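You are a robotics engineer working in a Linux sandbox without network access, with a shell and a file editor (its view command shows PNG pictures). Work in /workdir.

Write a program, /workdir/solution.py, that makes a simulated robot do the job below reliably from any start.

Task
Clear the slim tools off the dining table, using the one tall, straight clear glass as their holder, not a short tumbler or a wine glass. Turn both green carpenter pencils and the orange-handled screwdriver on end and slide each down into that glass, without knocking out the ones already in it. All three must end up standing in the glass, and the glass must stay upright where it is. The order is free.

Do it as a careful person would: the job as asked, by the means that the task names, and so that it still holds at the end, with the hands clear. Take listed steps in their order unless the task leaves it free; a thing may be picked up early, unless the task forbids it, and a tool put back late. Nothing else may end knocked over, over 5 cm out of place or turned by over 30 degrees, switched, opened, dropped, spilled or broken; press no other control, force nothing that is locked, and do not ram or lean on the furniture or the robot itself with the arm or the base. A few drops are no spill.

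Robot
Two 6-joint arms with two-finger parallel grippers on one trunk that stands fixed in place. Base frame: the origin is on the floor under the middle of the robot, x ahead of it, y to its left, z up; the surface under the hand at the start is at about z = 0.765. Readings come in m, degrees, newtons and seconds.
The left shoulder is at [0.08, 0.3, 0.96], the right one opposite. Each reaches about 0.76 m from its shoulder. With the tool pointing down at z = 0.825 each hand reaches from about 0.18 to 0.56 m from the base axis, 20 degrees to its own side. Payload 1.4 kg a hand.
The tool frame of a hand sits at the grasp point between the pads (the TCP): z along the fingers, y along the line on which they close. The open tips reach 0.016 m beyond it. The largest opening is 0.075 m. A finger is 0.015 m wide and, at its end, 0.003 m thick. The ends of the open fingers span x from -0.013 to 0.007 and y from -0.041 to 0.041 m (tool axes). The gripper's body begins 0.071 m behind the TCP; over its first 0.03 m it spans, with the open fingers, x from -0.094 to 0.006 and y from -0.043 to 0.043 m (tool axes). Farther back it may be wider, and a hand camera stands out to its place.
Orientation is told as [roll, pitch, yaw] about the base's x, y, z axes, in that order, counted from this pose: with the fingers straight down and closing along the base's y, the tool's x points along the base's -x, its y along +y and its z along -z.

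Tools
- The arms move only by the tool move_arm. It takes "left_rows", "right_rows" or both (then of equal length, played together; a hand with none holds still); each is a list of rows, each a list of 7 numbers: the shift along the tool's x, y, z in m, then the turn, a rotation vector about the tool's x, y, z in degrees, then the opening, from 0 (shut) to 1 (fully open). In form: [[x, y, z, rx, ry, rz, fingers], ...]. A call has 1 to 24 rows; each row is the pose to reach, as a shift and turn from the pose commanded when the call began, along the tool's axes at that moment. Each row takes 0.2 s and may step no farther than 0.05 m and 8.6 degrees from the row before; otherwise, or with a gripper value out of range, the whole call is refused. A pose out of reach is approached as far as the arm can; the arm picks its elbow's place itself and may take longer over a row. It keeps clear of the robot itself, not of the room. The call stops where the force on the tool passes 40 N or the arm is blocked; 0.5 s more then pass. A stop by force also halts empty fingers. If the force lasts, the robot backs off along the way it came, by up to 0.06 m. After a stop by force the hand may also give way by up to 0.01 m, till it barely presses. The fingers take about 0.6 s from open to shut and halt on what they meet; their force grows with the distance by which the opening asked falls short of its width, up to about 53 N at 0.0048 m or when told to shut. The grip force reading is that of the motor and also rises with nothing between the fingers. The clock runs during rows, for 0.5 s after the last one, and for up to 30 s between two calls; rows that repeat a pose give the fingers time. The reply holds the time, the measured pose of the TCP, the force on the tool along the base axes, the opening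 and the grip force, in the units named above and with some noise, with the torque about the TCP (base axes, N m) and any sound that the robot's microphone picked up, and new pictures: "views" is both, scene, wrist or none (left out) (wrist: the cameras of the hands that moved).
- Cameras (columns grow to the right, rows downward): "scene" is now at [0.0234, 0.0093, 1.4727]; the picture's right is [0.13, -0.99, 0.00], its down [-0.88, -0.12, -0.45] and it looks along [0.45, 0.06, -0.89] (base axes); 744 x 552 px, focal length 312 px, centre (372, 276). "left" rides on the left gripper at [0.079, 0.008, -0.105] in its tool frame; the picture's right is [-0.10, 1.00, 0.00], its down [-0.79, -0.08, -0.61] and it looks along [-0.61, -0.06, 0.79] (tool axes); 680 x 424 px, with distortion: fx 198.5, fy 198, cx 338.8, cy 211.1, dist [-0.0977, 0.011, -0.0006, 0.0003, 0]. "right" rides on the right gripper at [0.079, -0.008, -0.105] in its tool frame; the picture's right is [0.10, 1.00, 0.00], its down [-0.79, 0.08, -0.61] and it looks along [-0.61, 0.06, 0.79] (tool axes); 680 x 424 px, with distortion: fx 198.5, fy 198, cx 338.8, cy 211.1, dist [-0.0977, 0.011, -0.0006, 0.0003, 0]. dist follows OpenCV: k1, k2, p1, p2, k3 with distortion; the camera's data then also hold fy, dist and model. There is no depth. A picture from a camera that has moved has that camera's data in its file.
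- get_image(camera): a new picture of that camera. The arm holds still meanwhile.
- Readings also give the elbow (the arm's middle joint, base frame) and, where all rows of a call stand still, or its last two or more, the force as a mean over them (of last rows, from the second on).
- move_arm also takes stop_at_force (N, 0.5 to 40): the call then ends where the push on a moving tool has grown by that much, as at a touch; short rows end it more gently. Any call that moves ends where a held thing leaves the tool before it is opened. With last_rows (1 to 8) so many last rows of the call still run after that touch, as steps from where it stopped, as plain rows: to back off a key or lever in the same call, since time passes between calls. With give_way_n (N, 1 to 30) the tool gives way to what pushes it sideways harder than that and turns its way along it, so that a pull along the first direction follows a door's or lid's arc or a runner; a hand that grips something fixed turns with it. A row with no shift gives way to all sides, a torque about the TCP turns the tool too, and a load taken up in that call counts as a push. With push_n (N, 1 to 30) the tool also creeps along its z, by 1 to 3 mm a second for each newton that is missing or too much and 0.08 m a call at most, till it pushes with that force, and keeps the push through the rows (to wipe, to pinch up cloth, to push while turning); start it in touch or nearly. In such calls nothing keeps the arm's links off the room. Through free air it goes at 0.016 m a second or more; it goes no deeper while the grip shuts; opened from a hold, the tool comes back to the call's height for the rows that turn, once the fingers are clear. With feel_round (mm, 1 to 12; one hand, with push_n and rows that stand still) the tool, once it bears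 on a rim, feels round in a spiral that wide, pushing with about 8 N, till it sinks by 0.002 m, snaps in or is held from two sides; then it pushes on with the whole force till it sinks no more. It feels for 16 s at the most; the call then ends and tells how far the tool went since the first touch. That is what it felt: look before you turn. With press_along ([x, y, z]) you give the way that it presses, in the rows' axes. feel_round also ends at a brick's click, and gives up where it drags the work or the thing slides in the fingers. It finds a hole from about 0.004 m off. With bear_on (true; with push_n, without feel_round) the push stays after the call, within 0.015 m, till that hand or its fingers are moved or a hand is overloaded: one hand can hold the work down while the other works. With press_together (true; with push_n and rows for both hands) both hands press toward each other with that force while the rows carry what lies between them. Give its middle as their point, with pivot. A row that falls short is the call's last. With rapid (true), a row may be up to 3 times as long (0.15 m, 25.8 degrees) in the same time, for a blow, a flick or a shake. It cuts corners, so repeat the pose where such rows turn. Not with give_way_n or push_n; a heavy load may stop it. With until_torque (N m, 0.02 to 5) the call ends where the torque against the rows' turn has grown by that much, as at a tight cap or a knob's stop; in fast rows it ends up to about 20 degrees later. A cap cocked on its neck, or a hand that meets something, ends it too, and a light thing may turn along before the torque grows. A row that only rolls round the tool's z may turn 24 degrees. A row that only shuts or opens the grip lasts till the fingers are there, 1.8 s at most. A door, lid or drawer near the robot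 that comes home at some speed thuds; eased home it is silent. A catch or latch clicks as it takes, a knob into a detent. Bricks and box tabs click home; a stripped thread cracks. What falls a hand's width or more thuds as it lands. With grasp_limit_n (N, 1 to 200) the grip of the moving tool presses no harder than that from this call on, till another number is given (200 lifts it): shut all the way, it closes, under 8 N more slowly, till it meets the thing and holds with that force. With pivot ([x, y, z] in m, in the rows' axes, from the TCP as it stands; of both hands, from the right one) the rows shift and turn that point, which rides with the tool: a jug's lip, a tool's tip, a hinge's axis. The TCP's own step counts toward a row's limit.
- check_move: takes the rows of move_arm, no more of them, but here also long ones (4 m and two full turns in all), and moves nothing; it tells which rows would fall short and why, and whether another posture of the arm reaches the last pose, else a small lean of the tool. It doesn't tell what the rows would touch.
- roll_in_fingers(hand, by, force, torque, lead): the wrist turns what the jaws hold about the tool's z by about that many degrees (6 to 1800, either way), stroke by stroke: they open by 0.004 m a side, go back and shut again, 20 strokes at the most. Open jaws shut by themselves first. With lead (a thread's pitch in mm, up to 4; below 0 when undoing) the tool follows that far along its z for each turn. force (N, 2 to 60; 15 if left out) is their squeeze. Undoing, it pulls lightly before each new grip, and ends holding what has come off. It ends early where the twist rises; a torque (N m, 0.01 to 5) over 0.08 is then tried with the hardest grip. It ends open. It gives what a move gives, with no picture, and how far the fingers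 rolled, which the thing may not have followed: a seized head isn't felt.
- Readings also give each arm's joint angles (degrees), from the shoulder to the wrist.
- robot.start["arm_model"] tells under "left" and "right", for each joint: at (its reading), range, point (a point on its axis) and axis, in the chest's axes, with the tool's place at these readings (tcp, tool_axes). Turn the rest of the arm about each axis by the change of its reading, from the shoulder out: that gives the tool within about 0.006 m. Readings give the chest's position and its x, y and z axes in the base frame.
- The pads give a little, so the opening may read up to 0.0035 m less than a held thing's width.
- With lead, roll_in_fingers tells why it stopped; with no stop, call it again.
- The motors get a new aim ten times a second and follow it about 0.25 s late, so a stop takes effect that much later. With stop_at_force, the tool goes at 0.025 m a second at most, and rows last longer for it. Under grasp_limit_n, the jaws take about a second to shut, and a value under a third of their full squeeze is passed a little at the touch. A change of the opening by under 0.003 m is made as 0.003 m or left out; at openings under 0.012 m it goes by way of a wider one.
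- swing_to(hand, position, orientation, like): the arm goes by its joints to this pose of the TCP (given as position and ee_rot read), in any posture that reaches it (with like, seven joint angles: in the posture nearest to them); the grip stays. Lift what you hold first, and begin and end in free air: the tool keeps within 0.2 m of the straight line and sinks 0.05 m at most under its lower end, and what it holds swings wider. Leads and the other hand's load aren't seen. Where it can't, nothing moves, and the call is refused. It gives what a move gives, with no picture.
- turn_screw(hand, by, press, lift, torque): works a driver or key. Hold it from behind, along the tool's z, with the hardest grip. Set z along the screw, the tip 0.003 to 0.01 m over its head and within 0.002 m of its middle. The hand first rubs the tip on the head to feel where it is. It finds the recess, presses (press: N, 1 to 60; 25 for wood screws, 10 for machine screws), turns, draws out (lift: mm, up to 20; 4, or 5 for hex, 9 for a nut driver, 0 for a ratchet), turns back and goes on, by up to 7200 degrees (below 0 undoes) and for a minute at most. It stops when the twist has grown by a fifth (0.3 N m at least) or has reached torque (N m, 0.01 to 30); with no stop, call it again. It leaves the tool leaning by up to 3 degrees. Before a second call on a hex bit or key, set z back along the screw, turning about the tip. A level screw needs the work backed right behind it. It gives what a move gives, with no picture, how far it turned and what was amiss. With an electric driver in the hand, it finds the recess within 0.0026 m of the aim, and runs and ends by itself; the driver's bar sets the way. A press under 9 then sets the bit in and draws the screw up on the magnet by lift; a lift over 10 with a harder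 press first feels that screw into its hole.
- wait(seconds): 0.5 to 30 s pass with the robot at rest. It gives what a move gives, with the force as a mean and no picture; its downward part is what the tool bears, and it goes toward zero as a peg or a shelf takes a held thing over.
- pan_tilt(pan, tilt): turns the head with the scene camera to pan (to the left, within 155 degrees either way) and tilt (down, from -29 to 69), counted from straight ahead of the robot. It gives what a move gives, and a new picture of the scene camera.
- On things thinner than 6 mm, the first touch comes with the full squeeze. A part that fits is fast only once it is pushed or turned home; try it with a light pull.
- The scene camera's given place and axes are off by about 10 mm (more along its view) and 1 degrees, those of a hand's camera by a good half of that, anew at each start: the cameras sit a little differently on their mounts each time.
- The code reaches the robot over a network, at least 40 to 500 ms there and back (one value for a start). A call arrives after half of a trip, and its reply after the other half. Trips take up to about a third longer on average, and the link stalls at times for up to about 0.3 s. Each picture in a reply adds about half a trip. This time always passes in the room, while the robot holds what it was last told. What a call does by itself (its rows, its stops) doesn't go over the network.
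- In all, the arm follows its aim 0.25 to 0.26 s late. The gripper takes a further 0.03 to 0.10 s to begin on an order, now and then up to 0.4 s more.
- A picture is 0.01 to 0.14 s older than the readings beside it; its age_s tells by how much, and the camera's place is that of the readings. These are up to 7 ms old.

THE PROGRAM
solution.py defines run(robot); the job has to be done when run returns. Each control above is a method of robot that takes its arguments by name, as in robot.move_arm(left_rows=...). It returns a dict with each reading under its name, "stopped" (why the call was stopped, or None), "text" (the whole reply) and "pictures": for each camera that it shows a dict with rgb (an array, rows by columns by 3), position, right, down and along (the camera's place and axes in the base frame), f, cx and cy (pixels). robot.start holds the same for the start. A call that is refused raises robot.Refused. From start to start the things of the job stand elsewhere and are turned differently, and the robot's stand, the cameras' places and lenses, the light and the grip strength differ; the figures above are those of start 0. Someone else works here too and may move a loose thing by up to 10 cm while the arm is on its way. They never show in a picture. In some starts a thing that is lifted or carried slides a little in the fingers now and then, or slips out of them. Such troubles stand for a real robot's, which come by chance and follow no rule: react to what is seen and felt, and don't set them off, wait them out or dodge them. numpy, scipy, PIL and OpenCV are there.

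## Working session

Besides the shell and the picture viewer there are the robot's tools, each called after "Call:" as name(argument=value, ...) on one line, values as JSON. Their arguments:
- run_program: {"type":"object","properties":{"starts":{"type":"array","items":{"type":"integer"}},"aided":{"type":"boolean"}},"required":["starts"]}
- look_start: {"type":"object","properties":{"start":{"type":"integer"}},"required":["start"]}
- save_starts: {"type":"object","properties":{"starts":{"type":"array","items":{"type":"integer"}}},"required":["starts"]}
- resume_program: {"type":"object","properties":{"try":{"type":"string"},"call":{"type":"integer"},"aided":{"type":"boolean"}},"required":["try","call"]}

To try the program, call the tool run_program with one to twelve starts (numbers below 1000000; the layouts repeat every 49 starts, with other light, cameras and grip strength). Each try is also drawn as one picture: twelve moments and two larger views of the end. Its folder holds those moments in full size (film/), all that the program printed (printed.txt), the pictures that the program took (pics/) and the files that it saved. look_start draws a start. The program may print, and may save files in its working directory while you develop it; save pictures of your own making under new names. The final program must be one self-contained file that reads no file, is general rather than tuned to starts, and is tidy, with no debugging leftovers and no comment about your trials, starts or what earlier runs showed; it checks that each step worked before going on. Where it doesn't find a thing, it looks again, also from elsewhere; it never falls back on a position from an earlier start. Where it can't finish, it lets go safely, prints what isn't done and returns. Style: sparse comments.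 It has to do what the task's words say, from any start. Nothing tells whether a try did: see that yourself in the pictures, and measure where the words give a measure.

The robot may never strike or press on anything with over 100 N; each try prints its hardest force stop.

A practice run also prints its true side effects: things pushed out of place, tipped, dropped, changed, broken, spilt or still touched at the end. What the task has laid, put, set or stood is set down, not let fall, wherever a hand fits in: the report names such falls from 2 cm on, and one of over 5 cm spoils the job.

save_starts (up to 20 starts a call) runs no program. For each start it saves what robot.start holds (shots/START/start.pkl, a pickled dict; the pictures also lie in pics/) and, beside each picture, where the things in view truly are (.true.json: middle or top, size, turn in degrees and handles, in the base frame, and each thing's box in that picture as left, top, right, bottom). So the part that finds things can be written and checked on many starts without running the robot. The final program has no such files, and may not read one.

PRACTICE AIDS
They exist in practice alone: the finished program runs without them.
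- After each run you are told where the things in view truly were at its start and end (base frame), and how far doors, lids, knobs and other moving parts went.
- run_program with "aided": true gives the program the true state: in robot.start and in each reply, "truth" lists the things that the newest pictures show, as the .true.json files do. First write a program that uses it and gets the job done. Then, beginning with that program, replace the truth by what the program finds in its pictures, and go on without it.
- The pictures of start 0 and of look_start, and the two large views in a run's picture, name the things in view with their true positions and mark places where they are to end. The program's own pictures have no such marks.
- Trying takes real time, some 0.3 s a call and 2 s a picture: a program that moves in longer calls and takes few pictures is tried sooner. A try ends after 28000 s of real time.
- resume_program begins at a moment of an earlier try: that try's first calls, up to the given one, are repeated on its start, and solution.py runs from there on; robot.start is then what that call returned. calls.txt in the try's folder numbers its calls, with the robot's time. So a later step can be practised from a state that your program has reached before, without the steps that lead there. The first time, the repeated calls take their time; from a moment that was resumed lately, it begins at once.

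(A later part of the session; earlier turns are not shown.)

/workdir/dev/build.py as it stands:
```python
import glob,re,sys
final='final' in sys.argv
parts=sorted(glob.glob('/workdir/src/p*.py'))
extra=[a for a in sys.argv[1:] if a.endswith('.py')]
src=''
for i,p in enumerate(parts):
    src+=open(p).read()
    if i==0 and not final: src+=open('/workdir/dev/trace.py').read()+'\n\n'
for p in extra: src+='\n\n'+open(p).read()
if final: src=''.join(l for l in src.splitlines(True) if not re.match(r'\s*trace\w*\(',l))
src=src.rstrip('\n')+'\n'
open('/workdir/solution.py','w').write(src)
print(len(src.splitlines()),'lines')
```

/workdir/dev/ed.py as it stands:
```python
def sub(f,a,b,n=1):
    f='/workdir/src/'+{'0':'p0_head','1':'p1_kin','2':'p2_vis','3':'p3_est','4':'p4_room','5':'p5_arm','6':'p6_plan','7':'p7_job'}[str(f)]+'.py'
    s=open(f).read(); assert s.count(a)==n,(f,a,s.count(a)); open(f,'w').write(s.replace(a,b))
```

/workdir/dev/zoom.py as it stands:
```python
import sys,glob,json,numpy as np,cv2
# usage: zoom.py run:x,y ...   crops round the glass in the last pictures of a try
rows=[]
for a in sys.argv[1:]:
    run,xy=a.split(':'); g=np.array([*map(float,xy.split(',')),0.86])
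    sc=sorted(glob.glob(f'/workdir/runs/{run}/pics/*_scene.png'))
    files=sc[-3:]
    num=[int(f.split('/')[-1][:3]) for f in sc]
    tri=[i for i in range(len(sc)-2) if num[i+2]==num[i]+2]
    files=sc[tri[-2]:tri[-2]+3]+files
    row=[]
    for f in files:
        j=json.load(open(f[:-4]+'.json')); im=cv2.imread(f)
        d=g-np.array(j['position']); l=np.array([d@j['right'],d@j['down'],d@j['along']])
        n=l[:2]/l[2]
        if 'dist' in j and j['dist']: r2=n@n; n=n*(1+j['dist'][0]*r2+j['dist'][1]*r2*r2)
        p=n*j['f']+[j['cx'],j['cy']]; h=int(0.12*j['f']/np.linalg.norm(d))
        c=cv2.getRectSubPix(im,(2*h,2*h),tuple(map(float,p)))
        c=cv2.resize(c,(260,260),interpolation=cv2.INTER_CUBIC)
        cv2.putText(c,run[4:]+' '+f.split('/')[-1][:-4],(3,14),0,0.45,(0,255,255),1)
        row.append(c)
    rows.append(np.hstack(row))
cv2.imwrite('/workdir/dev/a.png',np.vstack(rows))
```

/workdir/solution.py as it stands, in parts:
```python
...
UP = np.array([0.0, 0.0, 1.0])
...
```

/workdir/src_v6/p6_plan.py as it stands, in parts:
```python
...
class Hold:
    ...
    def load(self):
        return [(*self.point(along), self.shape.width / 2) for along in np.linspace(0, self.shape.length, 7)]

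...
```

```bash
cd /workdir; cat src/p4_room.py src/p6_plan.py | grep -v "^\s*trace"
```

```text
# Obstacles and paths

def hidden(view, points, margin=0.01):
    """Which points the robot itself covers or shades in this picture."""
    reach = np.linalg.norm(points - view.eye, axis=-1)
    rays = (points - view.eye) / reach[..., None]
    covered = np.zeros(reach.shape, bool)
    for hand in SIDE:
        if hand != view.camera:
            centres, radii = balls(hand, view.q[hand], view.width[hand])
            for centre, radius in zip([*centres, mount(hand)], [*radii, 0.06]):
                along = rays @ (centre - view.eye)
                miss = dot(centre - view.eye, centre - view.eye) - along ** 2
                covered |= (miss < (radius + margin) ** 2) & (along > 0) & (along < reach)
    for height in (TABLE + 0.01, PLATE_LOW[2], PLATE_HIGH[2]):
        share = (height - view.eye[2]) / np.minimum(rays[..., 2], -1e-6)
        over = view.eye[:2] + share[..., None] * rays[..., :2]
        on_plate = np.all((over > PLATE_LOW[:2] - margin) & (over < PLATE_HIGH[:2] + margin), -1)
        covered |= on_plate & (share > 0) & (share < reach)
    return covered


def behind_glass(view, points, glass, top=RIM):
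    """Which points show within the outline of the glass."""
    axis = glass + np.linspace(TABLE, top, 12)[:, None] * UP - view.eye
    rays = unit(points - view.eye)[..., None, :]
    return np.linalg.norm(np.cross(rays, axis), axis=-1).min(-1) < GLASS_RADIUS + 0.008


def on_rim(view, points, glass):
    """Which points show on the rim of the glass."""
    rays = points - view.eye
    over = view.eye + rays * (RIM - view.eye[2]) / np.minimum(rays[..., 2:], -1e-6)
    return np.abs(np.linalg.norm((over - glass)[..., :2], axis=-1) - RIM_RADIUS) < 0.004


def crowding(gap, wanted, least):
    """Cost of having less room than wanted; endless under least."""
    return np.where(gap < least, np.inf, np.square(np.clip((wanted - gap) / (wanted - least), 0, None)))


class Room:
    """The table's outline and what stands on it, as upright prisms and lying rods."""

    CELL, CORNER = 0.005, np.array([-0.4, -1.1])

    def __init__(self, belief):
        self.belief = belief
        xs, ys = (self.CORNER[i] + self.CELL * np.arange(n) for i, n in enumerate((320, 440)))
        self.cells = vector(xs[:, None], ys[None], TABLE)
        plate = np.all((self.cells > PLATE_LOW - UP) & (self.cells < PLATE_HIGH), -1)
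        self.fixed = [(self.distances(plate), PLATE_HIGH[2]), (self.distances(self.disc((-0.02, 0), 0.06)), 1.6),
                      (self.distances(self.disc(mount("left"), 0.045) | self.disc(mount("right"), 0.045)), 0.99)]
        self.prisms, self.inland, self.free = [], None, None
        self.glass, self.glass_top, self.rods = None, RIM, {}

    def disc(self, centre, radius):
        return np.linalg.norm(self.cells[..., :2] - np.asarray(centre)[:2], axis=-1) < radius

    def distances(self, mask):
        return ndimage.distance_transform_edt(~mask) * self.CELL if mask.any() else np.ones(mask.shape)

    def lookup(self, field, points):
        index = (points[..., :2] - self.CORNER) / self.CELL
        return ndimage.map_coordinates(field, index.reshape(-1, 2).T, order=1, mode="nearest").reshape(index.shape[:-1])

    def morph(self, mask, operation, size):
        kernel = cv2.getStructuringElement(cv2.MORPH_ELLIPSE, (int(size / self.CELL) | 1,) * 2)
        return cv2.morphologyEx(mask.astype(np.uint8), operation, kernel) > 0

    def larger(self, mask, area):
        labels = ndimage.label(mask, np.ones((3, 3)))[0]
        return mask & (np.bincount(labels.ravel())[labels] * self.CELL ** 2 > area)

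    def hulls(self, mask):
        outlines = cv2.findContours(mask.astype(np.uint8), cv2.RETR_EXTERNAL, cv2.CHAIN_APPROX_SIMPLE)[0]
        filled = np.zeros(mask.shape, np.uint8)
        for outline in outlines:
            cv2.fillConvexPoly(filled, cv2.convexHull(outline), 1)
        return filled > 0

    def scan(self, views):
        """Finds the table as the hull of the largest bright plain area, and what covers it."""
        seen, white, floor = np.zeros((3,) + self.cells.shape[:2])
        for view in views:
            shown = view.shows(self.cells) & ~hidden(view, self.cells, 0.02)
            seen += shown
            white += shown * view.sample(view.white, self.cells)
            floor += shown & (view.sample(view.orange, self.cells) > 0.1)
        self.seen, self.covered = seen > 0, white + floor < 0.5 * seen
        labels, count = ndimage.label(self.morph(white > 0.5 * seen, cv2.MORPH_OPEN, 0.04))
        if not count:
            raise Trouble("the table is not in sight")
        table = self.hulls(labels == np.bincount(labels[labels > 0]).argmax())
        self.inland = self.distances(~table) - self.distances(table)

    def furnish(self, view, tools, rims):
        """Broad dark areas count as bottles, other marks as plates; tools and the glass are left out."""
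        covered = self.covered.copy()
        spots = self.cells[covered]
        own = np.zeros(len(spots), bool)
        if self.glass is not None:
            own |= behind_glass(view, spots, self.glass, self.glass_top)
        for a, b in tools:
            own |= to_segment(spots, a, b) < 0.045
        covered[covered] = ~own
        solid = self.morph(self.morph(covered, cv2.MORPH_CLOSE, 0.02), cv2.MORPH_OPEN, 0.025)
        seeds = self.morph(solid, cv2.MORPH_OPEN, 0.065) & (self.inland > 0.035)
        tall = self.morph(ndimage.binary_dilation(seeds, iterations=60, mask=solid), cv2.MORPH_CLOSE, 0.12)
        tall, low = self.hulls(self.larger(tall, 0.012)), self.larger(covered & (self.inland > 0.035), 0.0005)
        tall |= (self.distances(tall) < 0.06) & ~self.seen
        glasses = np.any([self.disc(rim, 0.04) for rim in rims] + [np.zeros_like(low)], 0)
        self.prisms = [(self.distances(tall), TABLE + 0.32), (self.distances(glasses), TABLE + 0.18),
                       (self.distances(low), TABLE + 0.04)]
        self.free = np.minimum(self.inland, self.distances(tall | low | glasses | ~self.seen))

    def from_things(self, points, skip=()):
        z = points[..., 2]
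        gaps = [np.hypot(self.lookup(field, points), np.maximum(z - top, 0)) for field, top in self.fixed + self.prisms]
        if self.glass is not None and "glass" not in skip:
            outside = np.linalg.norm(points[..., :2] - self.glass[:2], axis=-1) - GLASS_RADIUS
            gaps.append(np.hypot(np.maximum(outside, 0), np.maximum(z - self.glass_top, 0)))
        gaps += [to_segment(points, a, b) - radius for name, (a, b, radius) in self.rods.items() if name not in skip]
        return np.min(gaps, 0)

    def gaps(self, hand, q, width, load=(), skip=()):
        """Room around each ball of the arm: to the things and the parked other arm, and to the table."""
        centres, radii = balls(hand, self.belief.true_joints(hand, q), width, load)
        other = chain("left" if hand == "right" else "right", PARKED)
        parked = [to_segment(centres, other[i][0], other[j][0]) - 0.09 for i, j in ((0, 1), (1, 2), (2, 5))]
        return np.min([self.from_things(centres, skip), *parked], 0) - radii, centres[..., 2] - TABLE - radii

    def route(self, hand, start, goal, width, load=()):
        """A smooth joint path that keeps its distance, found by bending a Bezier curve at random."""
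        t = np.linspace(0, 1, 40)[:, None]
        basis = np.array([1, 4, 6, 4, 1]) * t ** np.arange(5) * (1 - t) ** np.arange(4, -1, -1)
        random = np.random.default_rng(0)
        best = np.linspace(start, goal, 5)
        for scale in (0.7, 0.7, 0.5, 0.5, 0.35, 0.25, 0.2, 0.15, 0.1, 0.1):
            knots = np.tile(best, (50, 1, 1))
            knots[1:, 1:4] += scale * random.random((49, 1, 1)) * (random.normal(size=(49, 3, 6)) * 0.6
                                                                    + random.normal(size=(49, 1, 6)))
            knots[1:8, 1:4, 1] = best[1:4, 1] - scale * np.linspace(0.2, 1.5, 7)[:, None]
            knots[:, 1:4] = np.clip(knots[:, 1:4], LOWEST + 0.06, HIGHEST - 0.06)
            paths = basis @ knots
            things, table = self.gaps(hand, paths, width, load)
            gap = np.minimum(things.min(-1), table.min(-1) + 0.01)
            places = forward(hand, paths)[0]
            steps = np.linalg.norm(np.diff(paths, axis=1), axis=-1)
            steps += 3 * np.linalg.norm(np.diff(places, axis=1), axis=-1)
            toll = 1 + 12 * np.square(np.clip(1 - gap / 0.07, 0, None)) + 200 * np.clip(1 - gap / 0.02, 0, None)
            if len(load):
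                toll += 30 * np.clip(0.08 - self.lookup(self.inland, places), 0, 0.1) + 3 * (places[..., 2] - TABLE)
            choice = np.argmin(dot(steps, toll[:, 1:] + toll[:, :-1]))
            best, path, gap = knots[choice], paths[choice], gap[choice]
        if gap.min() < min(0.01, gap[0] - 0.004, gap[-1] - 0.004):
            raise Trouble(f"no free path for the {hand} arm")
        return path


# Choice of grips

# at: the fingertips' place along the tool; side: +1 with the camera toward the tool's tip; angles in degrees:
# tilt of the fingers toward the camera's side, lean about the tool's axis, skew about the vertical.
Grip = namedtuple("Grip", "at side tilt lean skew cost")
Plan = namedtuple("Plan", "cost hand grip target")
NO_PLAN = Plan(np.inf, None, None, None)
HOVER, OVER_RIM, STAND_OFF = 0.06, 0.03, 0.06
PAD = np.array([0.0, 0.0, 0.008])
HEADINGS = np.radians(np.arange(-180, 180, 7.5))
HEAD = np.array([0.02, 0.0, 1.47])

STANDING_GRIPS = {
    "pencil": [Grip(0.018, 1, 28, 0, 0, 0), Grip(0.017, 1, 20, 0, 0, 0.4), Grip(0.014, 1, 10, 0, 0, 1),
               Grip(0.012, 1, 0, 0, 0, 1.6), Grip(0.113, -1, 28, 0, 0, 2), Grip(0.113, -1, 20, 0, 0, 2.6)],
    "screwdriver": [Grip(0.05, 1, tilt, lean, 0, (25 - tilt) / 30 + lean ** 2 / 40)
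                    for tilt, lean in product((25, 15, 5, -5), (0, 6, -6, 12, -12))],
}
TILTS = (20, 0, -20, -35, -45, -52)
MOVING_GRIPS = {
    kind: [Grip(at, side, tilt, lean, skew, abs(at - places[0]) / 0.04 + abs(tilt) / 60 + leans[lean] + abs(skew) / 15)
           for at, side, tilt, lean, skew in product(places, (1, -1), TILTS, leans, (0, 30, -30))]
    for kind, places, leans in (("pencil", (0.065, 0.012, 0.116), {0: 0, 8: 1.5, -8: 1.5}),
                                ("screwdriver", (0.055, 0.135, 0.18), {0: 0, 10: 1.5, -10: 1.5, 22: 4, -22: 4}))
}


def jaw_gap(kind, grip):
    spare = 0.022 if kind == "pencil" else 0.028 - abs(grip.lean) * 0.0004
    return SHAPES[kind].width + spare + abs(grip.skew) * 0.0004


def grip_pose(kind, grip, butt, way, height=0.0):
    """Pose of the open hand with its lowest fingertip this high over the table."""
    tilt, lean, skew = np.radians([grip.tilt, grip.lean, grip.skew])
    local = turn(2, skew) @ turn(0, lean) @ hand_axes(grip.side * level(0.0), UP, tilt)
    rise = np.abs(local[2]) @ (0.006, jaw_gap(kind, grip) / 2, 0.016)
    offset = local[:, 2] * (0.016, min(rise - SHAPES[kind].height, 0.016), 0)
    frame = turn(2, np.arctan2(way[..., 1], way[..., 0]))
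    return (butt + grip.at * way) * (1, 1, 0) - frame @ offset + (TABLE + rise + height) * UP, frame @ local


class Hold:
    """Where a tool lies in the hand: butt and way in tool axes, from (slide, lift, shift, pivot, yaw)."""

    def __init__(self, kind, state):
        self.kind, self.state, self.shape = kind, state, SHAPES[kind]
        slide, lift, shift, pivot, yaw = np.moveaxis(state, -1, 0)
        self.way = vector(np.cos(pivot) * np.cos(yaw), np.sin(yaw), np.sin(pivot) * np.cos(yaw))
        self.butt = PAD + vector(-lift * np.sin(pivot), shift, lift * np.cos(pivot)) - slide[..., None] * self.way

    @classmethod
    def of(cls, kind, butt, way, place, axes):
        butt, way = (butt - place) @ axes - PAD, way @ axes
        pivot = np.arctan2(way[2], way[0])
        return cls(kind, np.array([-butt @ way, butt @ (-np.sin(pivot), 0, np.cos(pivot)), 0, pivot, 0]))

    @classmethod
    def after(cls, kind, grip):
        butt, way = (TABLE + SHAPES[kind].height) * UP, level(0.0)
        return cls.of(kind, butt, way, *grip_pose(kind, grip._replace(skew=0), butt, way))

    def point(self, along):
        return self.butt + along * self.way

    def load(self):
        return [(*self.point(along), self.shape.width / 2) for along in np.linspace(0, self.shape.length, 7)]

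    def foot(self):
        """The end farther from the fingers, and the way to it."""
        if self.state[0] < self.shape.length / 2:
            return self.point(self.shape.length), self.way
        return self.butt, -self.way

    def grip(self, taken):
        """What has become of the grip that was taken."""
        tilt = (np.degrees(self.state[3]) + 90) % 180 - 90
        return taken._replace(at=self.state[0], tilt=np.clip(tilt, -45, 45), skew=0)

    def upright(self, place, heading, down=-UP):
        """Pose of the hand that has the tool on end, its foot at place."""
        def frame(first, second):
            second = unit(second - dot(second, first)[..., None] * first)
            return np.stack(np.broadcast_arrays(first, second, np.cross(first, second)), -1)

        foot, way = self.foot()
        axes = frame(down, level(heading + np.pi / 2)) @ frame(way, np.array([0.0, 1, 0])).T
        return place - apply(axes, foot), axes


def finger_edges(widths):
    """Points on the edges of both fingers, in tool axes."""
    outline = np.array([(0.006, -0.07), (0.006, 0.016), (-0.006, 0.016), (-0.042, -0.02), (-0.062, -0.04)])
    x, z = np.vstack([np.linspace(a, b, 20) for a, b in zip(outline, outline[1:])]).T
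    thickness = 0.003 + 0.3 * (0.016 - z)
    return np.vstack([vector(x, side * (width / 2 + share * thickness), z)
                      for width in widths for side in (1, -1) for share in (0, 0.5, 1)])


def lowest_foot(hold, spot, heading, down=-UP):
    """How low the tool's foot can go at this spot from the glass's axis before the fingers near the rim."""
    place, axes = hold.upright(spot * (1, 1, 0), heading, down)
    edges = finger_edges([hold.shape.width, hold.shape.width + 0.009])
    points = place[..., None, :] + edges @ np.swapaxes(axes, -1, -2)
    from_wall = np.abs(np.linalg.norm(points[..., :2], axis=-1) - RIM_RADIUS)
    return np.where(from_wall < 0.004, RIM + 0.003 - points[..., 2], 0).max(-1)


def reach_cost(slack):
    return crowding(slack, 0.25, 0.03)


class Planner:
    def __init__(self, belief, room):
        self.belief, self.room = belief, room
        self.failed = Counter()

    def gripping(self, hand, kind, grip, butt, way, skip):
        """Cost of gripping tools that lie so, and the joint angles over them."""
        low, slack = self.belief.solve(hand, *grip_pose(kind, grip, butt, way))
        high, more = self.belief.solve(hand, *grip_pose(kind, grip, butt, way, HOVER))
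        cost = 1.5 * reach_cost(np.minimum(slack, more + 0.03))
        able = np.isfinite(cost)
        if able.any():
            things, table = self.room.gaps(hand, np.array([low[able], high[able]]), jaw_gap(kind, grip), skip=skip)
            centres, radii = balls(hand, low[able], jaw_gap(kind, grip))
            plate = np.linalg.norm(centres - np.clip(centres, PLATE_LOW, PLATE_HIGH), axis=-1) - radii - 0.012
            table += 0.015 + np.clip(-self.room.lookup(self.room.inland, centres) - radii - 0.01, 0, 0.02)
            gap = np.minimum.reduce([things.min((0, 2)), table[..., :LINK_COUNT].min((0, 2)), plate.min(-1)])
            cost[able] += 4 * crowding(gap, 0.03, 0.004)
        return cost, high

    def way_out(self, hand, place, axes, hold):
        """The level shift after which a tool that was just gripped can rise past the robot's plate."""
        shifts = np.concatenate([length * level(HEADINGS[::2]) for length in np.arange(0, 0.16, 0.015)])
        ends = place + shifts[:, None] + np.array(hold.load())[:, :3] @ axes.T
        free = self.room.lookup(self.room.fixed[0][0], ends).min(1) > 0.015
        if free[0]:
            return shifts[0]
        cost = np.where(free, 10 * np.linalg.norm(shifts, axis=1), np.inf)
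        for share, rise in ((0.5, 0.015), (1, 0.015), (1, HOVER + 0.015)):
            q, slack = self.belief.solve(hand, place + share * shifts + rise * UP, axes)
            cost += reach_cost(slack) + crowding(self.room.gaps(hand, q, hold.shape.width)[0].min(1), 0.03, 0.002)
        return shifts[cost.argmin()]

    def standing(self, hand, hold, headings=HEADINGS):
        """Cost of standing a held tool in the glass from each heading, and the joint angles over the rim."""
        glass, back = self.room.glass, STAND_OFF * level(headings)
        foot = max(lowest_foot(hold, 0.006 * level(0.0), 0.0), GLASS_FLOOR)
        feet = [glass - back + (RIM + OVER_RIM) * UP] + [glass + 0 * back + z * UP for z in (RIM + OVER_RIM, foot)]
        q, slack = self.belief.solve(hand, *hold.upright(np.array(feet), headings))
        things, table = self.room.gaps(hand, q, hold.shape.width, skip=["glass"])
        cost = 1.5 * reach_cost(slack.min(0)) + 6 * crowding(slack.min(0), 0.12, 0.03)
        cost += 4 * crowding(np.minimum(things, table).min((0, 2)), 0.05, 0.01)
        centres, radii = balls(hand, q[1], hold.shape.width)
        for z in (RIM, RIM + 0.08):
            in_sight = (to_segment(centres, HEAD, glass + z * UP) - radii).min(-1)
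            cost += 0.7 * np.clip(1 - in_sight / 0.04, 0, 1.5)
        return cost + 60 * max(foot - GLASS_FLOOR - 0.01, 0), q[0]

    def entry(self, hand, hold, heading, contents, tried):
        """Foot and top of the line on which a held tool slides in, clear of the wall and of the contents."""
        spots = np.vstack([0 * UP] + [radius * level(heading + HEADINGS[::4]) for radius in (0.005, 0.01, 0.017)])
        feet, tops = np.moveaxis(list(product(spots + GLASS_FLOOR * UP, spots + RIM * UP)), 1, 0)
        share, down = np.linspace(0, 1, 12), unit(feet - tops)
        lines = feet[:, None] + share[:, None] * (tops - feet)[:, None]
        radii = np.where(share > 0.7, hold.shape.width / 2, 0.005)
        wall = (BORE_RADIUS - np.linalg.norm(lines[..., :2], axis=-1) - radii + 0.006 * (1 - share)).min(1)
        cost = 1.7 * crowding(wall, 0.013, 0.001) + 2 * np.arccos(-down[:, 2])
        if hold.kind == "pencil":
            # Let go with a lean, it falls against the wall and leaves the middle free.
            lean = np.hypot(down @ level(heading) / 0.1, down @ level(heading + np.pi / 2) / 0.15)
            cost += 1.5 * np.clip(1 - lean, 0, None)
            cost += sum(0.25 * (1 + unit(down * (1, 1, 0)) @ unit(top * (1, 1, 0))) for _, top in contents)
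        for pencil in contents:
            gap = (to_segment(lines, *pencil) - 0.005 - radii).min(1)
            cost += 2 * np.square(np.clip(1 - gap / 0.008, 0, None))
        for top in tried:
            cost += 1.5 * (np.linalg.norm(tops - top, axis=1) < 0.007)
        cost += 100 * np.maximum(lowest_foot(hold, feet, heading, down) - GLASS_FLOOR, 0)
        for places in (feet, tops + OVER_RIM * UP):
            slack = self.belief.solve(hand, *hold.upright(self.room.glass + places, heading, down))[1]
            cost += 2 * np.square(np.clip(1 - slack / 0.1, 0, None))
        return feet[cost.argmin()], tops[cost.argmin()]

    def direct(self, kind, butts, ways, skip):
        """For tools that lie so: hand, grip and the cost of taking each straight to the glass."""
        for hand in SIDE:
            for grip in STANDING_GRIPS[kind]:
                standing, over_rim = self.standing(hand, Hold.after(kind, grip))
                if np.isfinite(standing).any():
                    cost, high = self.gripping(hand, kind, grip, butts, ways, skip)
                    travel = 0.3 * np.abs(high[:, None] - over_rim).max(-1)
                    yield hand, grip, grip.cost + cost + (standing + travel).min(1)

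    def plan(self, tool, butt, way, prefer=NO_PLAN):
        """The best way to go on with a tool: to the glass, or first to a better place on the table."""
        kind, skip = tool.kind, [tool.name]

        def rank(plan):
            change = 0.5 * (plan.hand != prefer.hand) + 0.5 * (plan.grip != prefer.grip)
            return plan.cost + change + self.failed[plan.hand, plan.grip]

        plans = [Plan(cost[0], hand, grip, None) for hand, grip, cost in self.direct(kind, butt[None], way[None], skip)]
        if min(map(rank, plans + [NO_PLAN])) > 5.5:
            places = self.better_places(kind, butt + 0.06 * way, skip)
            takes = [(hand, grip, *self.gripping(hand, kind, grip, butt[None], way[None], skip))
                     for hand in SIDE for grip in MOVING_GRIPS[kind]]
            for hand, grip, first, high in sorted(takes, key=lambda take: take[1].cost + take[2][0])[:16]:
                cost, target = self.laying(hand, kind, Hold.after(kind, grip).grip(grip), high, places, skip)
                plans.append(Plan(2 + grip.cost + first[0] + cost, hand, grip, target))
        return min([NO_PLAN] + plans, key=rank)

    def better_places(self, kind, near, skip=()):
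        """Butts and ways at which a tool would lie on bare table, and the cost of going on from there."""
        shape = SHAPES[kind]
        x, y, heading = np.meshgrid(np.arange(0.2, 0.65, 0.04), np.arange(-0.52, 0.53, 0.04), HEADINGS[::3])
        ways = level(heading.ravel())
        butts = vector(x.ravel(), y.ravel(), TABLE + shape.height) - ways * shape.length / 2
        points = butts[:, None] + np.linspace(0, shape.length, 6)[:, None] * ways[:, None]
        space = np.minimum(self.room.lookup(self.room.free, points), self.room.from_things(points, skip)).min(1)
        roomy = space >= min(0.055, np.sort(space)[-100])
        butts, ways = butts[roomy], ways[roomy]
        later = np.min([cost for _, _, cost in self.direct(kind, butts, ways, skip)] + [np.full(len(ways), 20)], 0)
        later = later + 3 * np.linalg.norm(butts + 0.06 * ways - near, axis=1)
        good = np.argsort(later)[:400]
        return butts[good], ways[good], later[good]

    def laying(self, hand, kind, grip, start, places, skip=()):
        """Cost of laying a tool down at the best of these places, and its butt and way there."""
        butts, ways, later = places
        cost, there = self.gripping(hand, kind, grip, butts, ways, skip)
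        cost += later + 0.3 * np.abs(there - start).max(-1)
        return cost.min(), (butts[cost.argmin()], ways[cost.argmin()])

    def viewpoint(self, hand, start, target, distance):
        """Joint angles at which the hand's camera looks down on target, and their cost."""
        heading, tilt, lean = np.random.default_rng(0).uniform((-np.pi, -0.7, -0.6), (np.pi, 0.8, 0.6), (5000, 3)).T
        axes = hand_axes(level(heading), UP, tilt) @ turn(0, lean)
        gaze = axes @ GAZE
        q, slack = self.belief.solve(hand, target - distance * gaze - axes @ CAMERA, axes)
        q, gaze, slack = q[slack > 0.05], gaze[slack > 0.05], slack[slack > 0.05]
        if not len(q):
            return None, np.inf
        things, table = self.room.gaps(hand, q, WIDEST)
        cost = (4 * np.arccos(-gaze[:, 2]) + 0.5 * reach_cost(slack) + 0.15 * np.abs(q - start).max(-1)
                + 2 * crowding(np.minimum(things, table).min(-1), 0.06, 0.025))
        return q[cost.argmin()], cost.min()
```

```bash
cd /workdir; sed -n '/def find_glass/,/def park/p' solution.py | tail -n +18; sed -n '/def approach/,/def pick/p' solution.py | head -14
```

```text
            self.notice(view)
            rim = vector(*self.belief["glass"], RIM)
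            if find_rims(view, rim - 0.015, rim + 0.015, 0.45):
                self.map_room()
                return
        self.room.glass = None
        raise Trouble("the tall glass was not found")

    def look_down(self, hand, target, distance):
        """A picture of target from above, by this hand or by the one that gets there best."""
        options = {h: self.planner.viewpoint(h, self.arms[h].q, target, distance) for h in ([hand] if hand else SIDE)}
        hand = min(options, key=lambda h: options[h][1])
        if not np.isfinite(options[hand][1]):
            raise Trouble("no place to look from")
        self.travel(self.arms[hand], options[hand][0], WIDEST)
        return self.picture(hand)

    def calibrate(self, hand, point):
        """Two looks from above teach where this hand and its camera truly are."""
        if hand not in self.calibrated:
            self.calibrated.add(hand)
            for target, distance in ((point, 0.36), (vector(*self.belief["glass"], RIM), 0.24)):
                try:
                    self.notice(self.look_down(hand, target, distance))
                except Trouble:
                    continue
            self.map_room()

    def look_into_glass(self, most):
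        view = self.look_down(None, vector(*self.belief["glass"], RIM), 0.22)
        if "glass" in self.notice(view):
            self.contents = find_standing(view, self.room.glass, min(most, SHAPES["pencil"].count))
            self.stowed["pencil"] = max(len(self.contents), self.stowed["pencil"])

    def search(self, kind):
        """Looks over the table with the hand cameras for a tool that the head does not see."""
        for x, y in ((0.2, -0.52), (0.2, 0.52), (0.4, -0.3), (0.4, 0.3), (0.3, 0), (0.6, 0), (0.55, -0.5), (0.55, 0.5)):
            target = vector(x, y, TABLE)
            if self.room.lookup(self.room.inland, target) > -0.1:
                try:
                    self.notice(self.look_down(None, target, 0.36))
                except Trouble:
                    continue
                if self.lying(kind):
                    break
        self.map_room()

    def lying(self, kind):
        return [tool for tool in self.tools if tool.kind == kind]

    # Moving

    def park(self, arm):
    def approach(self, tool):
        """Brings a hand over the tool, looking on the way, and returns the plan that holds there."""
        plan = NO_PLAN
        for _ in range(8):
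            plan = self.planner.plan(tool, *tool.line(self.belief), plan)
            if not np.isfinite(plan.cost):
                raise Trouble(f"no grip on the {tool.kind} is within reach")
            arm = self.arms[plan.hand]
            if plan.hand not in self.calibrated:
                self.calibrate(plan.hand, tool.marks(self.belief)[0])
                continue
            goal = self.belief.solve(arm.hand, *grip_pose(tool.kind, plan.grip, *tool.line(self.belief), HOVER))[0]
            if self.pose(arm)[0][2] > RIM + 0.1:
                path = self.room.route(arm.hand, arm.q, goal, WIDEST)
```

```bash
cd /workdir/dev; python3 - <<'E'
from ed import sub
sub(7, "place - depth * UP, axes, 0.4, in_air=False)", "place - depth * UP, axes, 0.15, in_air=False)")
E
cd ..; python3 dev/build.py final; diff solution.py dev/final_033.py; awk 'length>120' solution.py; grep -n "trace\|truth\|open(" solution.py; python3 -m py_compile solution.py && echo ok; cp solution.py dev/final_037.py
```

```text
1736 lines
1401c1401
<             lag = self.glide(arm, place - depth * UP, axes, 0.15, in_air=False)[2]
---
>             lag = self.glide(arm, place - depth * UP, axes, 0.4, in_air=False)[2]
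ok
```

Call:
run_program(starts=[611830,873540,164217,922004,400841,21533,348462,655841,449258,292851,625809,256742])

```text
start 611830: the program ran to its end; ended at 464 s after 198 calls; force stops 0; side effects: none; picture: runs/037_start611830/film.png
truly, at the start (base frame, m): carpenter pencil middle [0.307, -0.076, 0.768], turned 93.0 degrees; tall glass middle [0.436, 0.12, 0.84], turned 0.0 degrees; carpenter pencil middle [0.297, -0.263, 0.768], turned 27.0 degrees; cross screwdriver middle [0.462, 0.275, 0.78], turned -159.0 degrees; vegetable oil bottle middle [0.6, -0.586, 0.905], turned 101.0 degrees; lid middle [0.6, -0.586, 1.036], turned 101.0 degrees; elderflower bottle middle [0.6, -0.674, 0.918], turned 109.0 degrees
truly, at the end (base frame, m): carpenter pencil middle [0.44, 0.131, 0.847], turned -93.0 degrees; tall glass middle [0.436, 0.12, 0.84], turned 0.0 degrees; carpenter pencil middle [0.434, 0.122, 0.847], turned 84.0 degrees; cross screwdriver middle [0.432, 0.116, 0.877], turned -5.0 degrees
Setback: the right arm was stopped: stopped in row 5 (right hand): the held thing left the tool; the commanded pose is now the measured one
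All three stand in the glass.

start 873540: the program ran to its end; ended at 457 s after 229 calls; force stops 0; side effects: none; picture: runs/037_start873540/film.png
truly, at the start (base frame, m): carpenter pencil middle [0.323, -0.011, 0.768], turned 65.0 degrees; tall glass middle [0.551, -0.037, 0.84], turned -82.0 degrees; carpenter pencil middle [0.289, -0.199, 0.768], turned 149.0 degrees; cross screwdriver middle [0.404, 0.155, 0.78], turned 43.0 degrees; vegetable oil bottle middle [0.6, -0.536, 0.905], turned 101.0 degrees; lid middle [0.6, -0.536, 1.036], turned 101.0 degrees; elderflower bottle middle [0.6, -0.624, 0.918], turned 109.0 degrees; lid middle [0.6, -0.624, 1.06], turned 109.0 degrees; blue-rimmed plate middle [0.785, 0.15, 0.786], turned 89.0 degrees; blue-rimmed plate middle [0.784, 0.15, 0.78], turned 91.0 degrees; blue-rimmed plate middle [0.784, 0.151, 0.773], turned 91.0 degrees; bottle tray middle [0.6, -0.67, 0.775], turned 90.0 degrees
truly, at the end (base frame, m): carpenter pencil middle [0.558, -0.053, 0.848], turned 2.0 degrees; tall glass middle [0.553, -0.037, 0.84], turned -86.0 degrees; carpenter pencil middle [0.558, -0.031, 0.847], turned -117.0 degrees; cross screwdriver middle [0.548, -0.036, 0.879], turned -159.0 degrees
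Setback: the pencil is no longer where it was
Setback: the screwdriver did not slide down
All three stand in the glass.

start 164217: the program ran to its end; ended at 453 s after 238 calls; force stops 0; side effects: none; picture: runs/037_start164217/film.png
truly, at the start (base frame, m): carpenter pencil middle [0.565, -0.283, 0.768], turned -180.0 degrees; tall glass middle [0.534, -0.174, 0.84], turned -91.0 degrees; carpenter pencil middle [0.539, -0.321, 0.768], turned -1.0 degrees; cross screwdriver middle [0.558, 0.288, 0.78], turned 107.0 degrees; vegetable oil bottle middle [0.6, -0.586, 0.905], turned 101.0 degrees; lid middle [0.6, -0.586, 1.036], turned 101.0 degrees; elderflower bottle middle [0.6, -0.674, 0.918], turned 109.0 degrees
truly, at the end (base frame, m): carpenter pencil middle [0.542, -0.175, 0.846], turned -119.0 degrees; tall glass middle [0.54, -0.178, 0.84], turned -97.0 degrees; cross screwdriver middle [0.536, -0.179, 0.876], turned -23.0 degrees
All three stand in the glass.

start 922004: the program ran to its end; ended at 358 s after 180 calls; force stops 0; side effects: none; picture: runs/037_start922004/film.png
truly, at the start (base frame, m): carpenter pencil middle [0.516, -0.239, 0.768], turned 120.0 degrees; tall glass middle [0.486, -0.085, 0.84], turned -154.0 degrees; carpenter pencil middle [0.38, -0.511, 0.768], turned -169.0 degrees; cross screwdriver middle [0.31, 0.048, 0.78], turned 69.0 degrees; vegetable oil bottle middle [0.6, -0.586, 0.905], turned 101.0 degrees; lid middle [0.6, -0.586, 1.036], turned 101.0 degrees; elderflower bottle middle [0.6, -0.674, 0.918], turned 109.0 degrees; blue-rimmed plate middle [0.785, 0.1, 0.786], turned 89.0 degrees; blue-rimmed plate middle [0.784, 0.1,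 0.78], turned 91.0 degrees; blue-rimmed plate middle [0.784, 0.101, 0.773], turned 91.0 degrees
truly, at the end (base frame, m): carpenter pencil middle [0.489, -0.075, 0.847], turned -98.0 degrees; tall glass middle [0.486, -0.085, 0.84], turned -154.0 degrees; carpenter pencil middle [0.498, -0.086, 0.847], turned 57.0 degrees; cross screwdriver middle [0.489, -0.09, 0.879], turned 150.0 degrees
All three stand in the glass.

start 400841: the program ran to its end; ended at 337 s after 178 calls; force stops 0; side effects: none; picture: runs/037_start400841/film.png
truly, at the start (base frame, m): carpenter pencil middle [0.461, -0.082, 0.768], turned -70.0 degrees; tall glass middle [0.39, 0.091, 0.84], turned -10.0 degrees; carpenter pencil middle [0.362, -0.164, 0.768], turned 55.0 degrees; cross screwdriver middle [0.347, 0.231, 0.78], turned 179.0 degrees; vegetable oil bottle middle [0.55, -0.536, 0.905], turned 101.0 degrees; lid middle [0.55, -0.536, 1.036], turned 101.0 degrees; elderflower bottle middle [0.55, -0.624, 0.918], turned 109.0 degrees; blue-rimmed plate middle [0.735, 0.15, 0.786], turned 89.0 degrees; blue-rimmed plate middle [0.734, 0.15, 0.78], turned 91.0 degrees; blue-rimmed plate middle [0.734, 0.151, 0.773], turned 91.0 degrees; bottle tray middle [0.55, -0.67, 0.775], turned 90.0 degrees; condiment bottle middle [0.55, -0.712, 0.885], turned 85.0 degrees; wine glass middle [0.788, -0.517, 0.852], turned 93.0 degrees
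truly, at the end (base frame, m): carpenter pencil middle [0.39, 0.103, 0.847], turned 25.0 degrees; tall glass middle [0.39, 0.091, 0.84], turned -10.0 degrees; carpenter pencil middle [0.397, 0.078, 0.847], turned -74.0 degrees; cross screwdriver middle [0.384, 0.095, 0.876], turned -90.0 degrees
All three stand in the glass.

start 21533: the program ran to its end; ended at 413 s after 190 calls; force stops 0; side effects: none; picture: runs/037_start21533/film.png
truly, at the start (base frame, m): carpenter pencil middle [0.388, -0.159, 0.768], turned -112.0 degrees; tall glass middle [0.518, 0.003, 0.84], turned -104.0 degrees; carpenter pencil middle [0.352, -0.354, 0.768], turned -52.0 degrees; cross screwdriver middle [0.33, 0.358, 0.78], turned -125.0 degrees; vegetable oil bottle middle [0.6, -0.536, 0.905], turned 101.0 degrees; lid middle [0.6, -0.536, 1.036], turned 101.0 degrees; elderflower bottle middle [0.6, -0.624, 0.918], turned 109.0 degrees; lid middle [0.6, -0.624, 1.06], turned 109.0 degrees; blue-rimmed plate middle [0.785, 0.15, 0.786], turned 89.0 degrees; blue-rimmed plate middle [0.784, 0.15, 0.78], turned 91.0 degrees; blue-rimmed plate middle [0.784, 0.151, 0.773], turned 91.0 degrees; bottle tray middle [0.6, -0.67, 0.775], turned 90.0 degrees
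truly, at the end (base frame, m): carpenter pencil middle [0.526, 0.013, 0.847], turned -134.0 degrees; tall glass middle [0.518, 0.003, 0.84], turned -104.0 degrees; carpenter pencil middle [0.513, 0.008, 0.846], turned -89.0 degrees; cross screwdriver middle [0.512, 0.002, 0.876], turned -28.0 degrees
All three stand in the glass.

start 348462: the program ran to its end; ended at 475 s after 239 calls; force stops 0; side effects: none; picture: runs/037_start348462/film.png
truly, at the start (base frame, m): carpenter pencil middle [0.369, -0.267, 0.768], turned 35.0 degrees; tall glass middle [0.519, -0.189, 0.84], turned 44.0 degrees; carpenter pencil middle [0.395, -0.384, 0.768], turned 0.0 degrees; cross screwdriver middle [0.41, 0.153, 0.78], turned 34.0 degrees; vegetable oil bottle middle [0.6, -0.586, 0.905], turned 101.0 degrees; lid middle [0.6, -0.586, 1.036], turned 101.0 degrees; elderflower bottle middle [0.6, -0.674, 0.918], turned 109.0 degrees; blue-rimmed plate middle [0.785, 0.1, 0.786], turned 89.0 degrees; blue-rimmed plate middle [0.784, 0.1, 0.78], turned 91.0 degrees; blue-rimmed plate middle [0.784, 0.101, 0.773], turned 91.0 degrees
truly, at the end (base frame, m): carpenter pencil middle [0.53, -0.184, 0.847], turned -160.0 degrees; tall glass middle [0.519, -0.189, 0.84], turned 44.0 degrees; carpenter pencil middle [0.522, -0.183, 0.847], turned -126.0 degrees; cross screwdriver middle [0.51, -0.187, 0.876], turned -75.0 degrees
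All three stand in the glass.

start 655841: the program ran to its end; ended at 369 s after 191 calls; force stops 0; side effects: none; picture: runs/037_start655841/film.png
truly, at the start (base frame, m): carpenter pencil middle [0.482, -0.232, 0.768], turned 170.0 degrees; tall glass middle [0.502, -0.021, 0.84], turned 13.0 degrees; carpenter pencil middle [0.34, -0.415, 0.768], turned 63.0 degrees; cross screwdriver middle [0.53, 0.186, 0.78], turned -137.0 degrees; vegetable oil bottle middle [0.6, -0.536, 0.905], turned 101.0 degrees; lid middle [0.6, -0.536, 1.036], turned 101.0 degrees; elderflower bottle middle [0.6, -0.624, 0.918], turned 109.0 degrees; lid middle [0.6, -0.624, 1.06], turned 109.0 degrees; blue-rimmed plate middle [0.785, 0.15, 0.786], turned 89.0 degrees; blue-rimmed plate middle [0.784, 0.15, 0.78], turned 91.0 degrees; blue-rimmed plate middle [0.784, 0.151, 0.773], turned 91.0 degrees; bottle tray middle [0.6, -0.67, 0.775], turned 90.0 degrees
truly, at the end (base frame, m): carpenter pencil middle [0.498, -0.014, 0.847], turned -68.0 degrees; tall glass middle [0.502, -0.021, 0.84], turned 13.0 degrees; cross screwdriver middle [0.509, -0.019, 0.877], turned -120.0 degrees
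All three stand in the glass.

start 449258: the program ran to its end; ended at 469 s after 239 calls; force stops 0; side effects: none; picture: runs/037_start449258/film.png
truly, at the start (base frame, m): carpenter pencil middle [0.325, -0.17, 0.768], turned 171.0 degrees; tall glass middle [0.578, -0.059, 0.84], turned -179.0 degrees; carpenter pencil middle [0.418, -0.375, 0.768], turned 144.0 degrees; cross screwdriver middle [0.367, 0.058, 0.78], turned 2.0 degrees; vegetable oil bottle middle [0.6, -0.486, 0.905], turned 101.0 degrees; lid middle [0.6, -0.486, 1.036], turned 101.0 degrees; elderflower bottle middle [0.6, -0.574, 0.918], turned 109.0 degrees; lid middle [0.6, -0.574, 1.06], turned 109.0 degrees; bottle tray middle [0.6, -0.62, 0.775], turned 90.0 degrees; condiment bottle middle [0.6, -0.662, 0.885], turned 85.0 degrees; blue-rimmed plate middle [0.785, 0.2, 0.786], turned 89.0 degrees; blue-rimmed plate middle [0.784, 0.2, 0.78], turned 91.0 degrees; blue-rimmed plate middle [0.784, 0.201, 0.773], turned 91.0 degrees; lid middle [0.6, -0.662, 0.996], turned 85.0 degrees
truly, at the end (base frame, m): carpenter pencil middle [0.581, -0.048, 0.847], turned -103.0 degrees; tall glass middle [0.578, -0.059, 0.84], turned -179.0 degrees; carpenter pencil middle [0.585, -0.059, 0.847], turned -136.0 degrees; cross screwdriver middle [0.575, -0.066, 0.879], turned 150.0 degrees
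Setback: the pencil is no longer where it was
Setback: the left arm was stopped: stopped in row 5 (left hand): the held thing left the tool; the commanded pose is now the measured one
All three stand in the glass.

start 292851: the program ran to its end; ended at 427 s after 210 calls; force stops 0; side effects: none; picture: runs/037_start292851/film.png
truly, at the start (base frame, m): carpenter pencil middle [0.385, -0.407, 0.768], turned -163.0 degrees; tall glass middle [0.326, -0.211, 0.84], turned 55.0 degrees; carpenter pencil middle [0.442, -0.562, 0.768], turned -111.0 degrees; cross screwdriver middle [0.498, -0.042, 0.78], turned -171.0 degrees; vegetable oil bottle middle [0.6, -0.586, 0.905], turned 101.0 degrees; lid middle [0.6, -0.586, 1.036], turned 101.0 degrees; elderflower bottle middle [0.6, -0.674, 0.918], turned 109.0 degrees; blue-rimmed plate middle [0.785, 0.1, 0.786], turned 89.0 degrees; blue-rimmed plate middle [0.784, 0.1, 0.78], turned 91.0 degrees; blue-rimmed plate middle [0.784, 0.101, 0.773], turned 91.0 degrees
truly, at the end (base frame, m): carpenter pencil middle [0.331, -0.2, 0.847], turned -111.0 degrees; tall glass middle [0.326, -0.211, 0.84], turned 55.0 degrees; carpenter pencil middle [0.332, -0.208, 0.847], turned -130.0 degrees; cross screwdriver middle [0.329, -0.214, 0.878], turned 166.0 degrees
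All three stand in the glass.

start 625809: the program ran to its end; ended at 393 s after 194 calls; force stops 0; side effects: none; picture: runs/037_start625809/film.png
truly, at the start (base frame, m): carpenter pencil middle [0.321, -0.134, 0.768], turned -100.0 degrees; tall glass middle [0.444, -0.097, 0.84], turned -32.0 degrees; carpenter pencil middle [0.451, -0.329, 0.768], turned -151.0 degrees; cross screwdriver middle [0.434, 0.066, 0.78], turned -103.0 degrees; vegetable oil bottle middle [0.6, -0.586, 0.905], turned 101.0 degrees; lid middle [0.6, -0.586, 1.036], turned 101.0 degrees; elderflower bottle middle [0.6, -0.674, 0.918], turned 109.0 degrees; blue-rimmed plate middle [0.785, 0.1, 0.786], turned 89.0 degrees; blue-rimmed plate middle [0.784, 0.1, 0.78], turned 91.0 degrees; blue-rimmed plate middle [0.784, 0.101, 0.773], turned 91.0 degrees
truly, at the end (base frame, m): carpenter pencil middle [0.453, -0.094, 0.847], turned 42.0 degrees; tall glass middle [0.444, -0.097, 0.84], turned -32.0 degrees; carpenter pencil middle [0.448, -0.085, 0.847], turned -115.0 degrees; cross screwdriver middle [0.438, -0.095, 0.876], turned -49.0 degrees
Setback: the pencil is no longer where it was
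All three stand in the glass.

start 256742: the program ran to its end; ended at 419 s after 204 calls; force stops 0; side effects: none; picture: runs/037_start256742/film.png
truly, at the start (base frame, m): carpenter pencil middle [0.243, 0.098, 0.768], turned 76.0 degrees; tall glass middle [0.504, 0.187, 0.84], turned -110.0 degrees; carpenter pencil middle [0.255, -0.128, 0.768], turned 144.0 degrees; cross screwdriver middle [0.425, 0.495, 0.78], turned -6.0 degrees; vegetable oil bottle middle [0.55, -0.536, 0.905], turned 101.0 degrees; lid middle [0.55, -0.536, 1.036], turned 101.0 degrees; elderflower bottle middle [0.55, -0.624, 0.918], turned 109.0 degrees; blue-rimmed plate middle [0.735, 0.15, 0.786], turned 89.0 degrees; blue-rimmed plate middle [0.734, 0.15, 0.78], turned 91.0 degrees; blue-rimmed plate middle [0.734, 0.151, 0.773], turned 91.0 degrees; bottle tray middle [0.55, -0.67, 0.775], turned 90.0 degrees; condiment bottle middle [0.55, -0.712, 0.885], turned 85.0 degrees; wine glass middle [0.788, -0.517, 0.852], turned 93.0 degrees
truly, at the end (base frame, m): carpenter pencil middle [0.518, 0.185, 0.847], turned -51.0 degrees; tall glass middle [0.504, 0.187, 0.84], turned -110.0 degrees; carpenter pencil middle [0.501, 0.179, 0.846], turned 120.0 degrees; cross screwdriver middle [0.495, 0.189, 0.877], turned 76.0 degrees
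All three stand in the glass.
```

```bash
cd /workdir; OMP_NUM_THREADS=1 python3 dev/zoom.py 037_start164217:0.54,-0.178 037_start655841:0.502,-0.021 037_start873540:0.553,-0.037; cp dev/a.png dev/b.png; OMP_NUM_THREADS=1 python3 - <<'E'
import glob,json,numpy as np,cv2
run='037_start164217'; g=np.array([0.534,-0.174,0.86])
tiles=[]
for f in sorted(glob.glob(f'/workdir/runs/{run}/pics/*_scene.png')):
    j=json.load(open(f[:-4]+'.json')); im=cv2.imread(f)
    d=g-np.array(j['position']); l=np.array([d@j['right'],d@j['down'],d@j['along']])
    n=l[:2]/l[2]
    p=n*j['f']+[j['cx'],j['cy']]; h=int(0.13*j['f']/np.linalg.norm(d))
    if not (0<p[0]<744 and 0<p[1]<552): continue
    c=cv2.resize(cv2.getRectSubPix(im,(2*h,2*h),tuple(map(float,p))),(200,200),interpolation=cv2.INTER_CUBIC)
    cv2.putText(c,f.split('/')[-1][:3]+' %.0f'%np.degrees(np.arctan2(j['along'][1],j['along'][0])),(3,14),0,0.45,(0,255,255),1)
    cv2.drawMarker(c,(100,100),(0,0,255),0,8)
    tiles.append(c)
while len(tiles)%8: tiles.append(tiles[0]*0)
cv2.imwrite('/workdir/dev/a.png',np.vstack([np.hstack(tiles[i:i+8]) for i in range(0,len(tiles),8)]))
E
```

```text
(no output)
```

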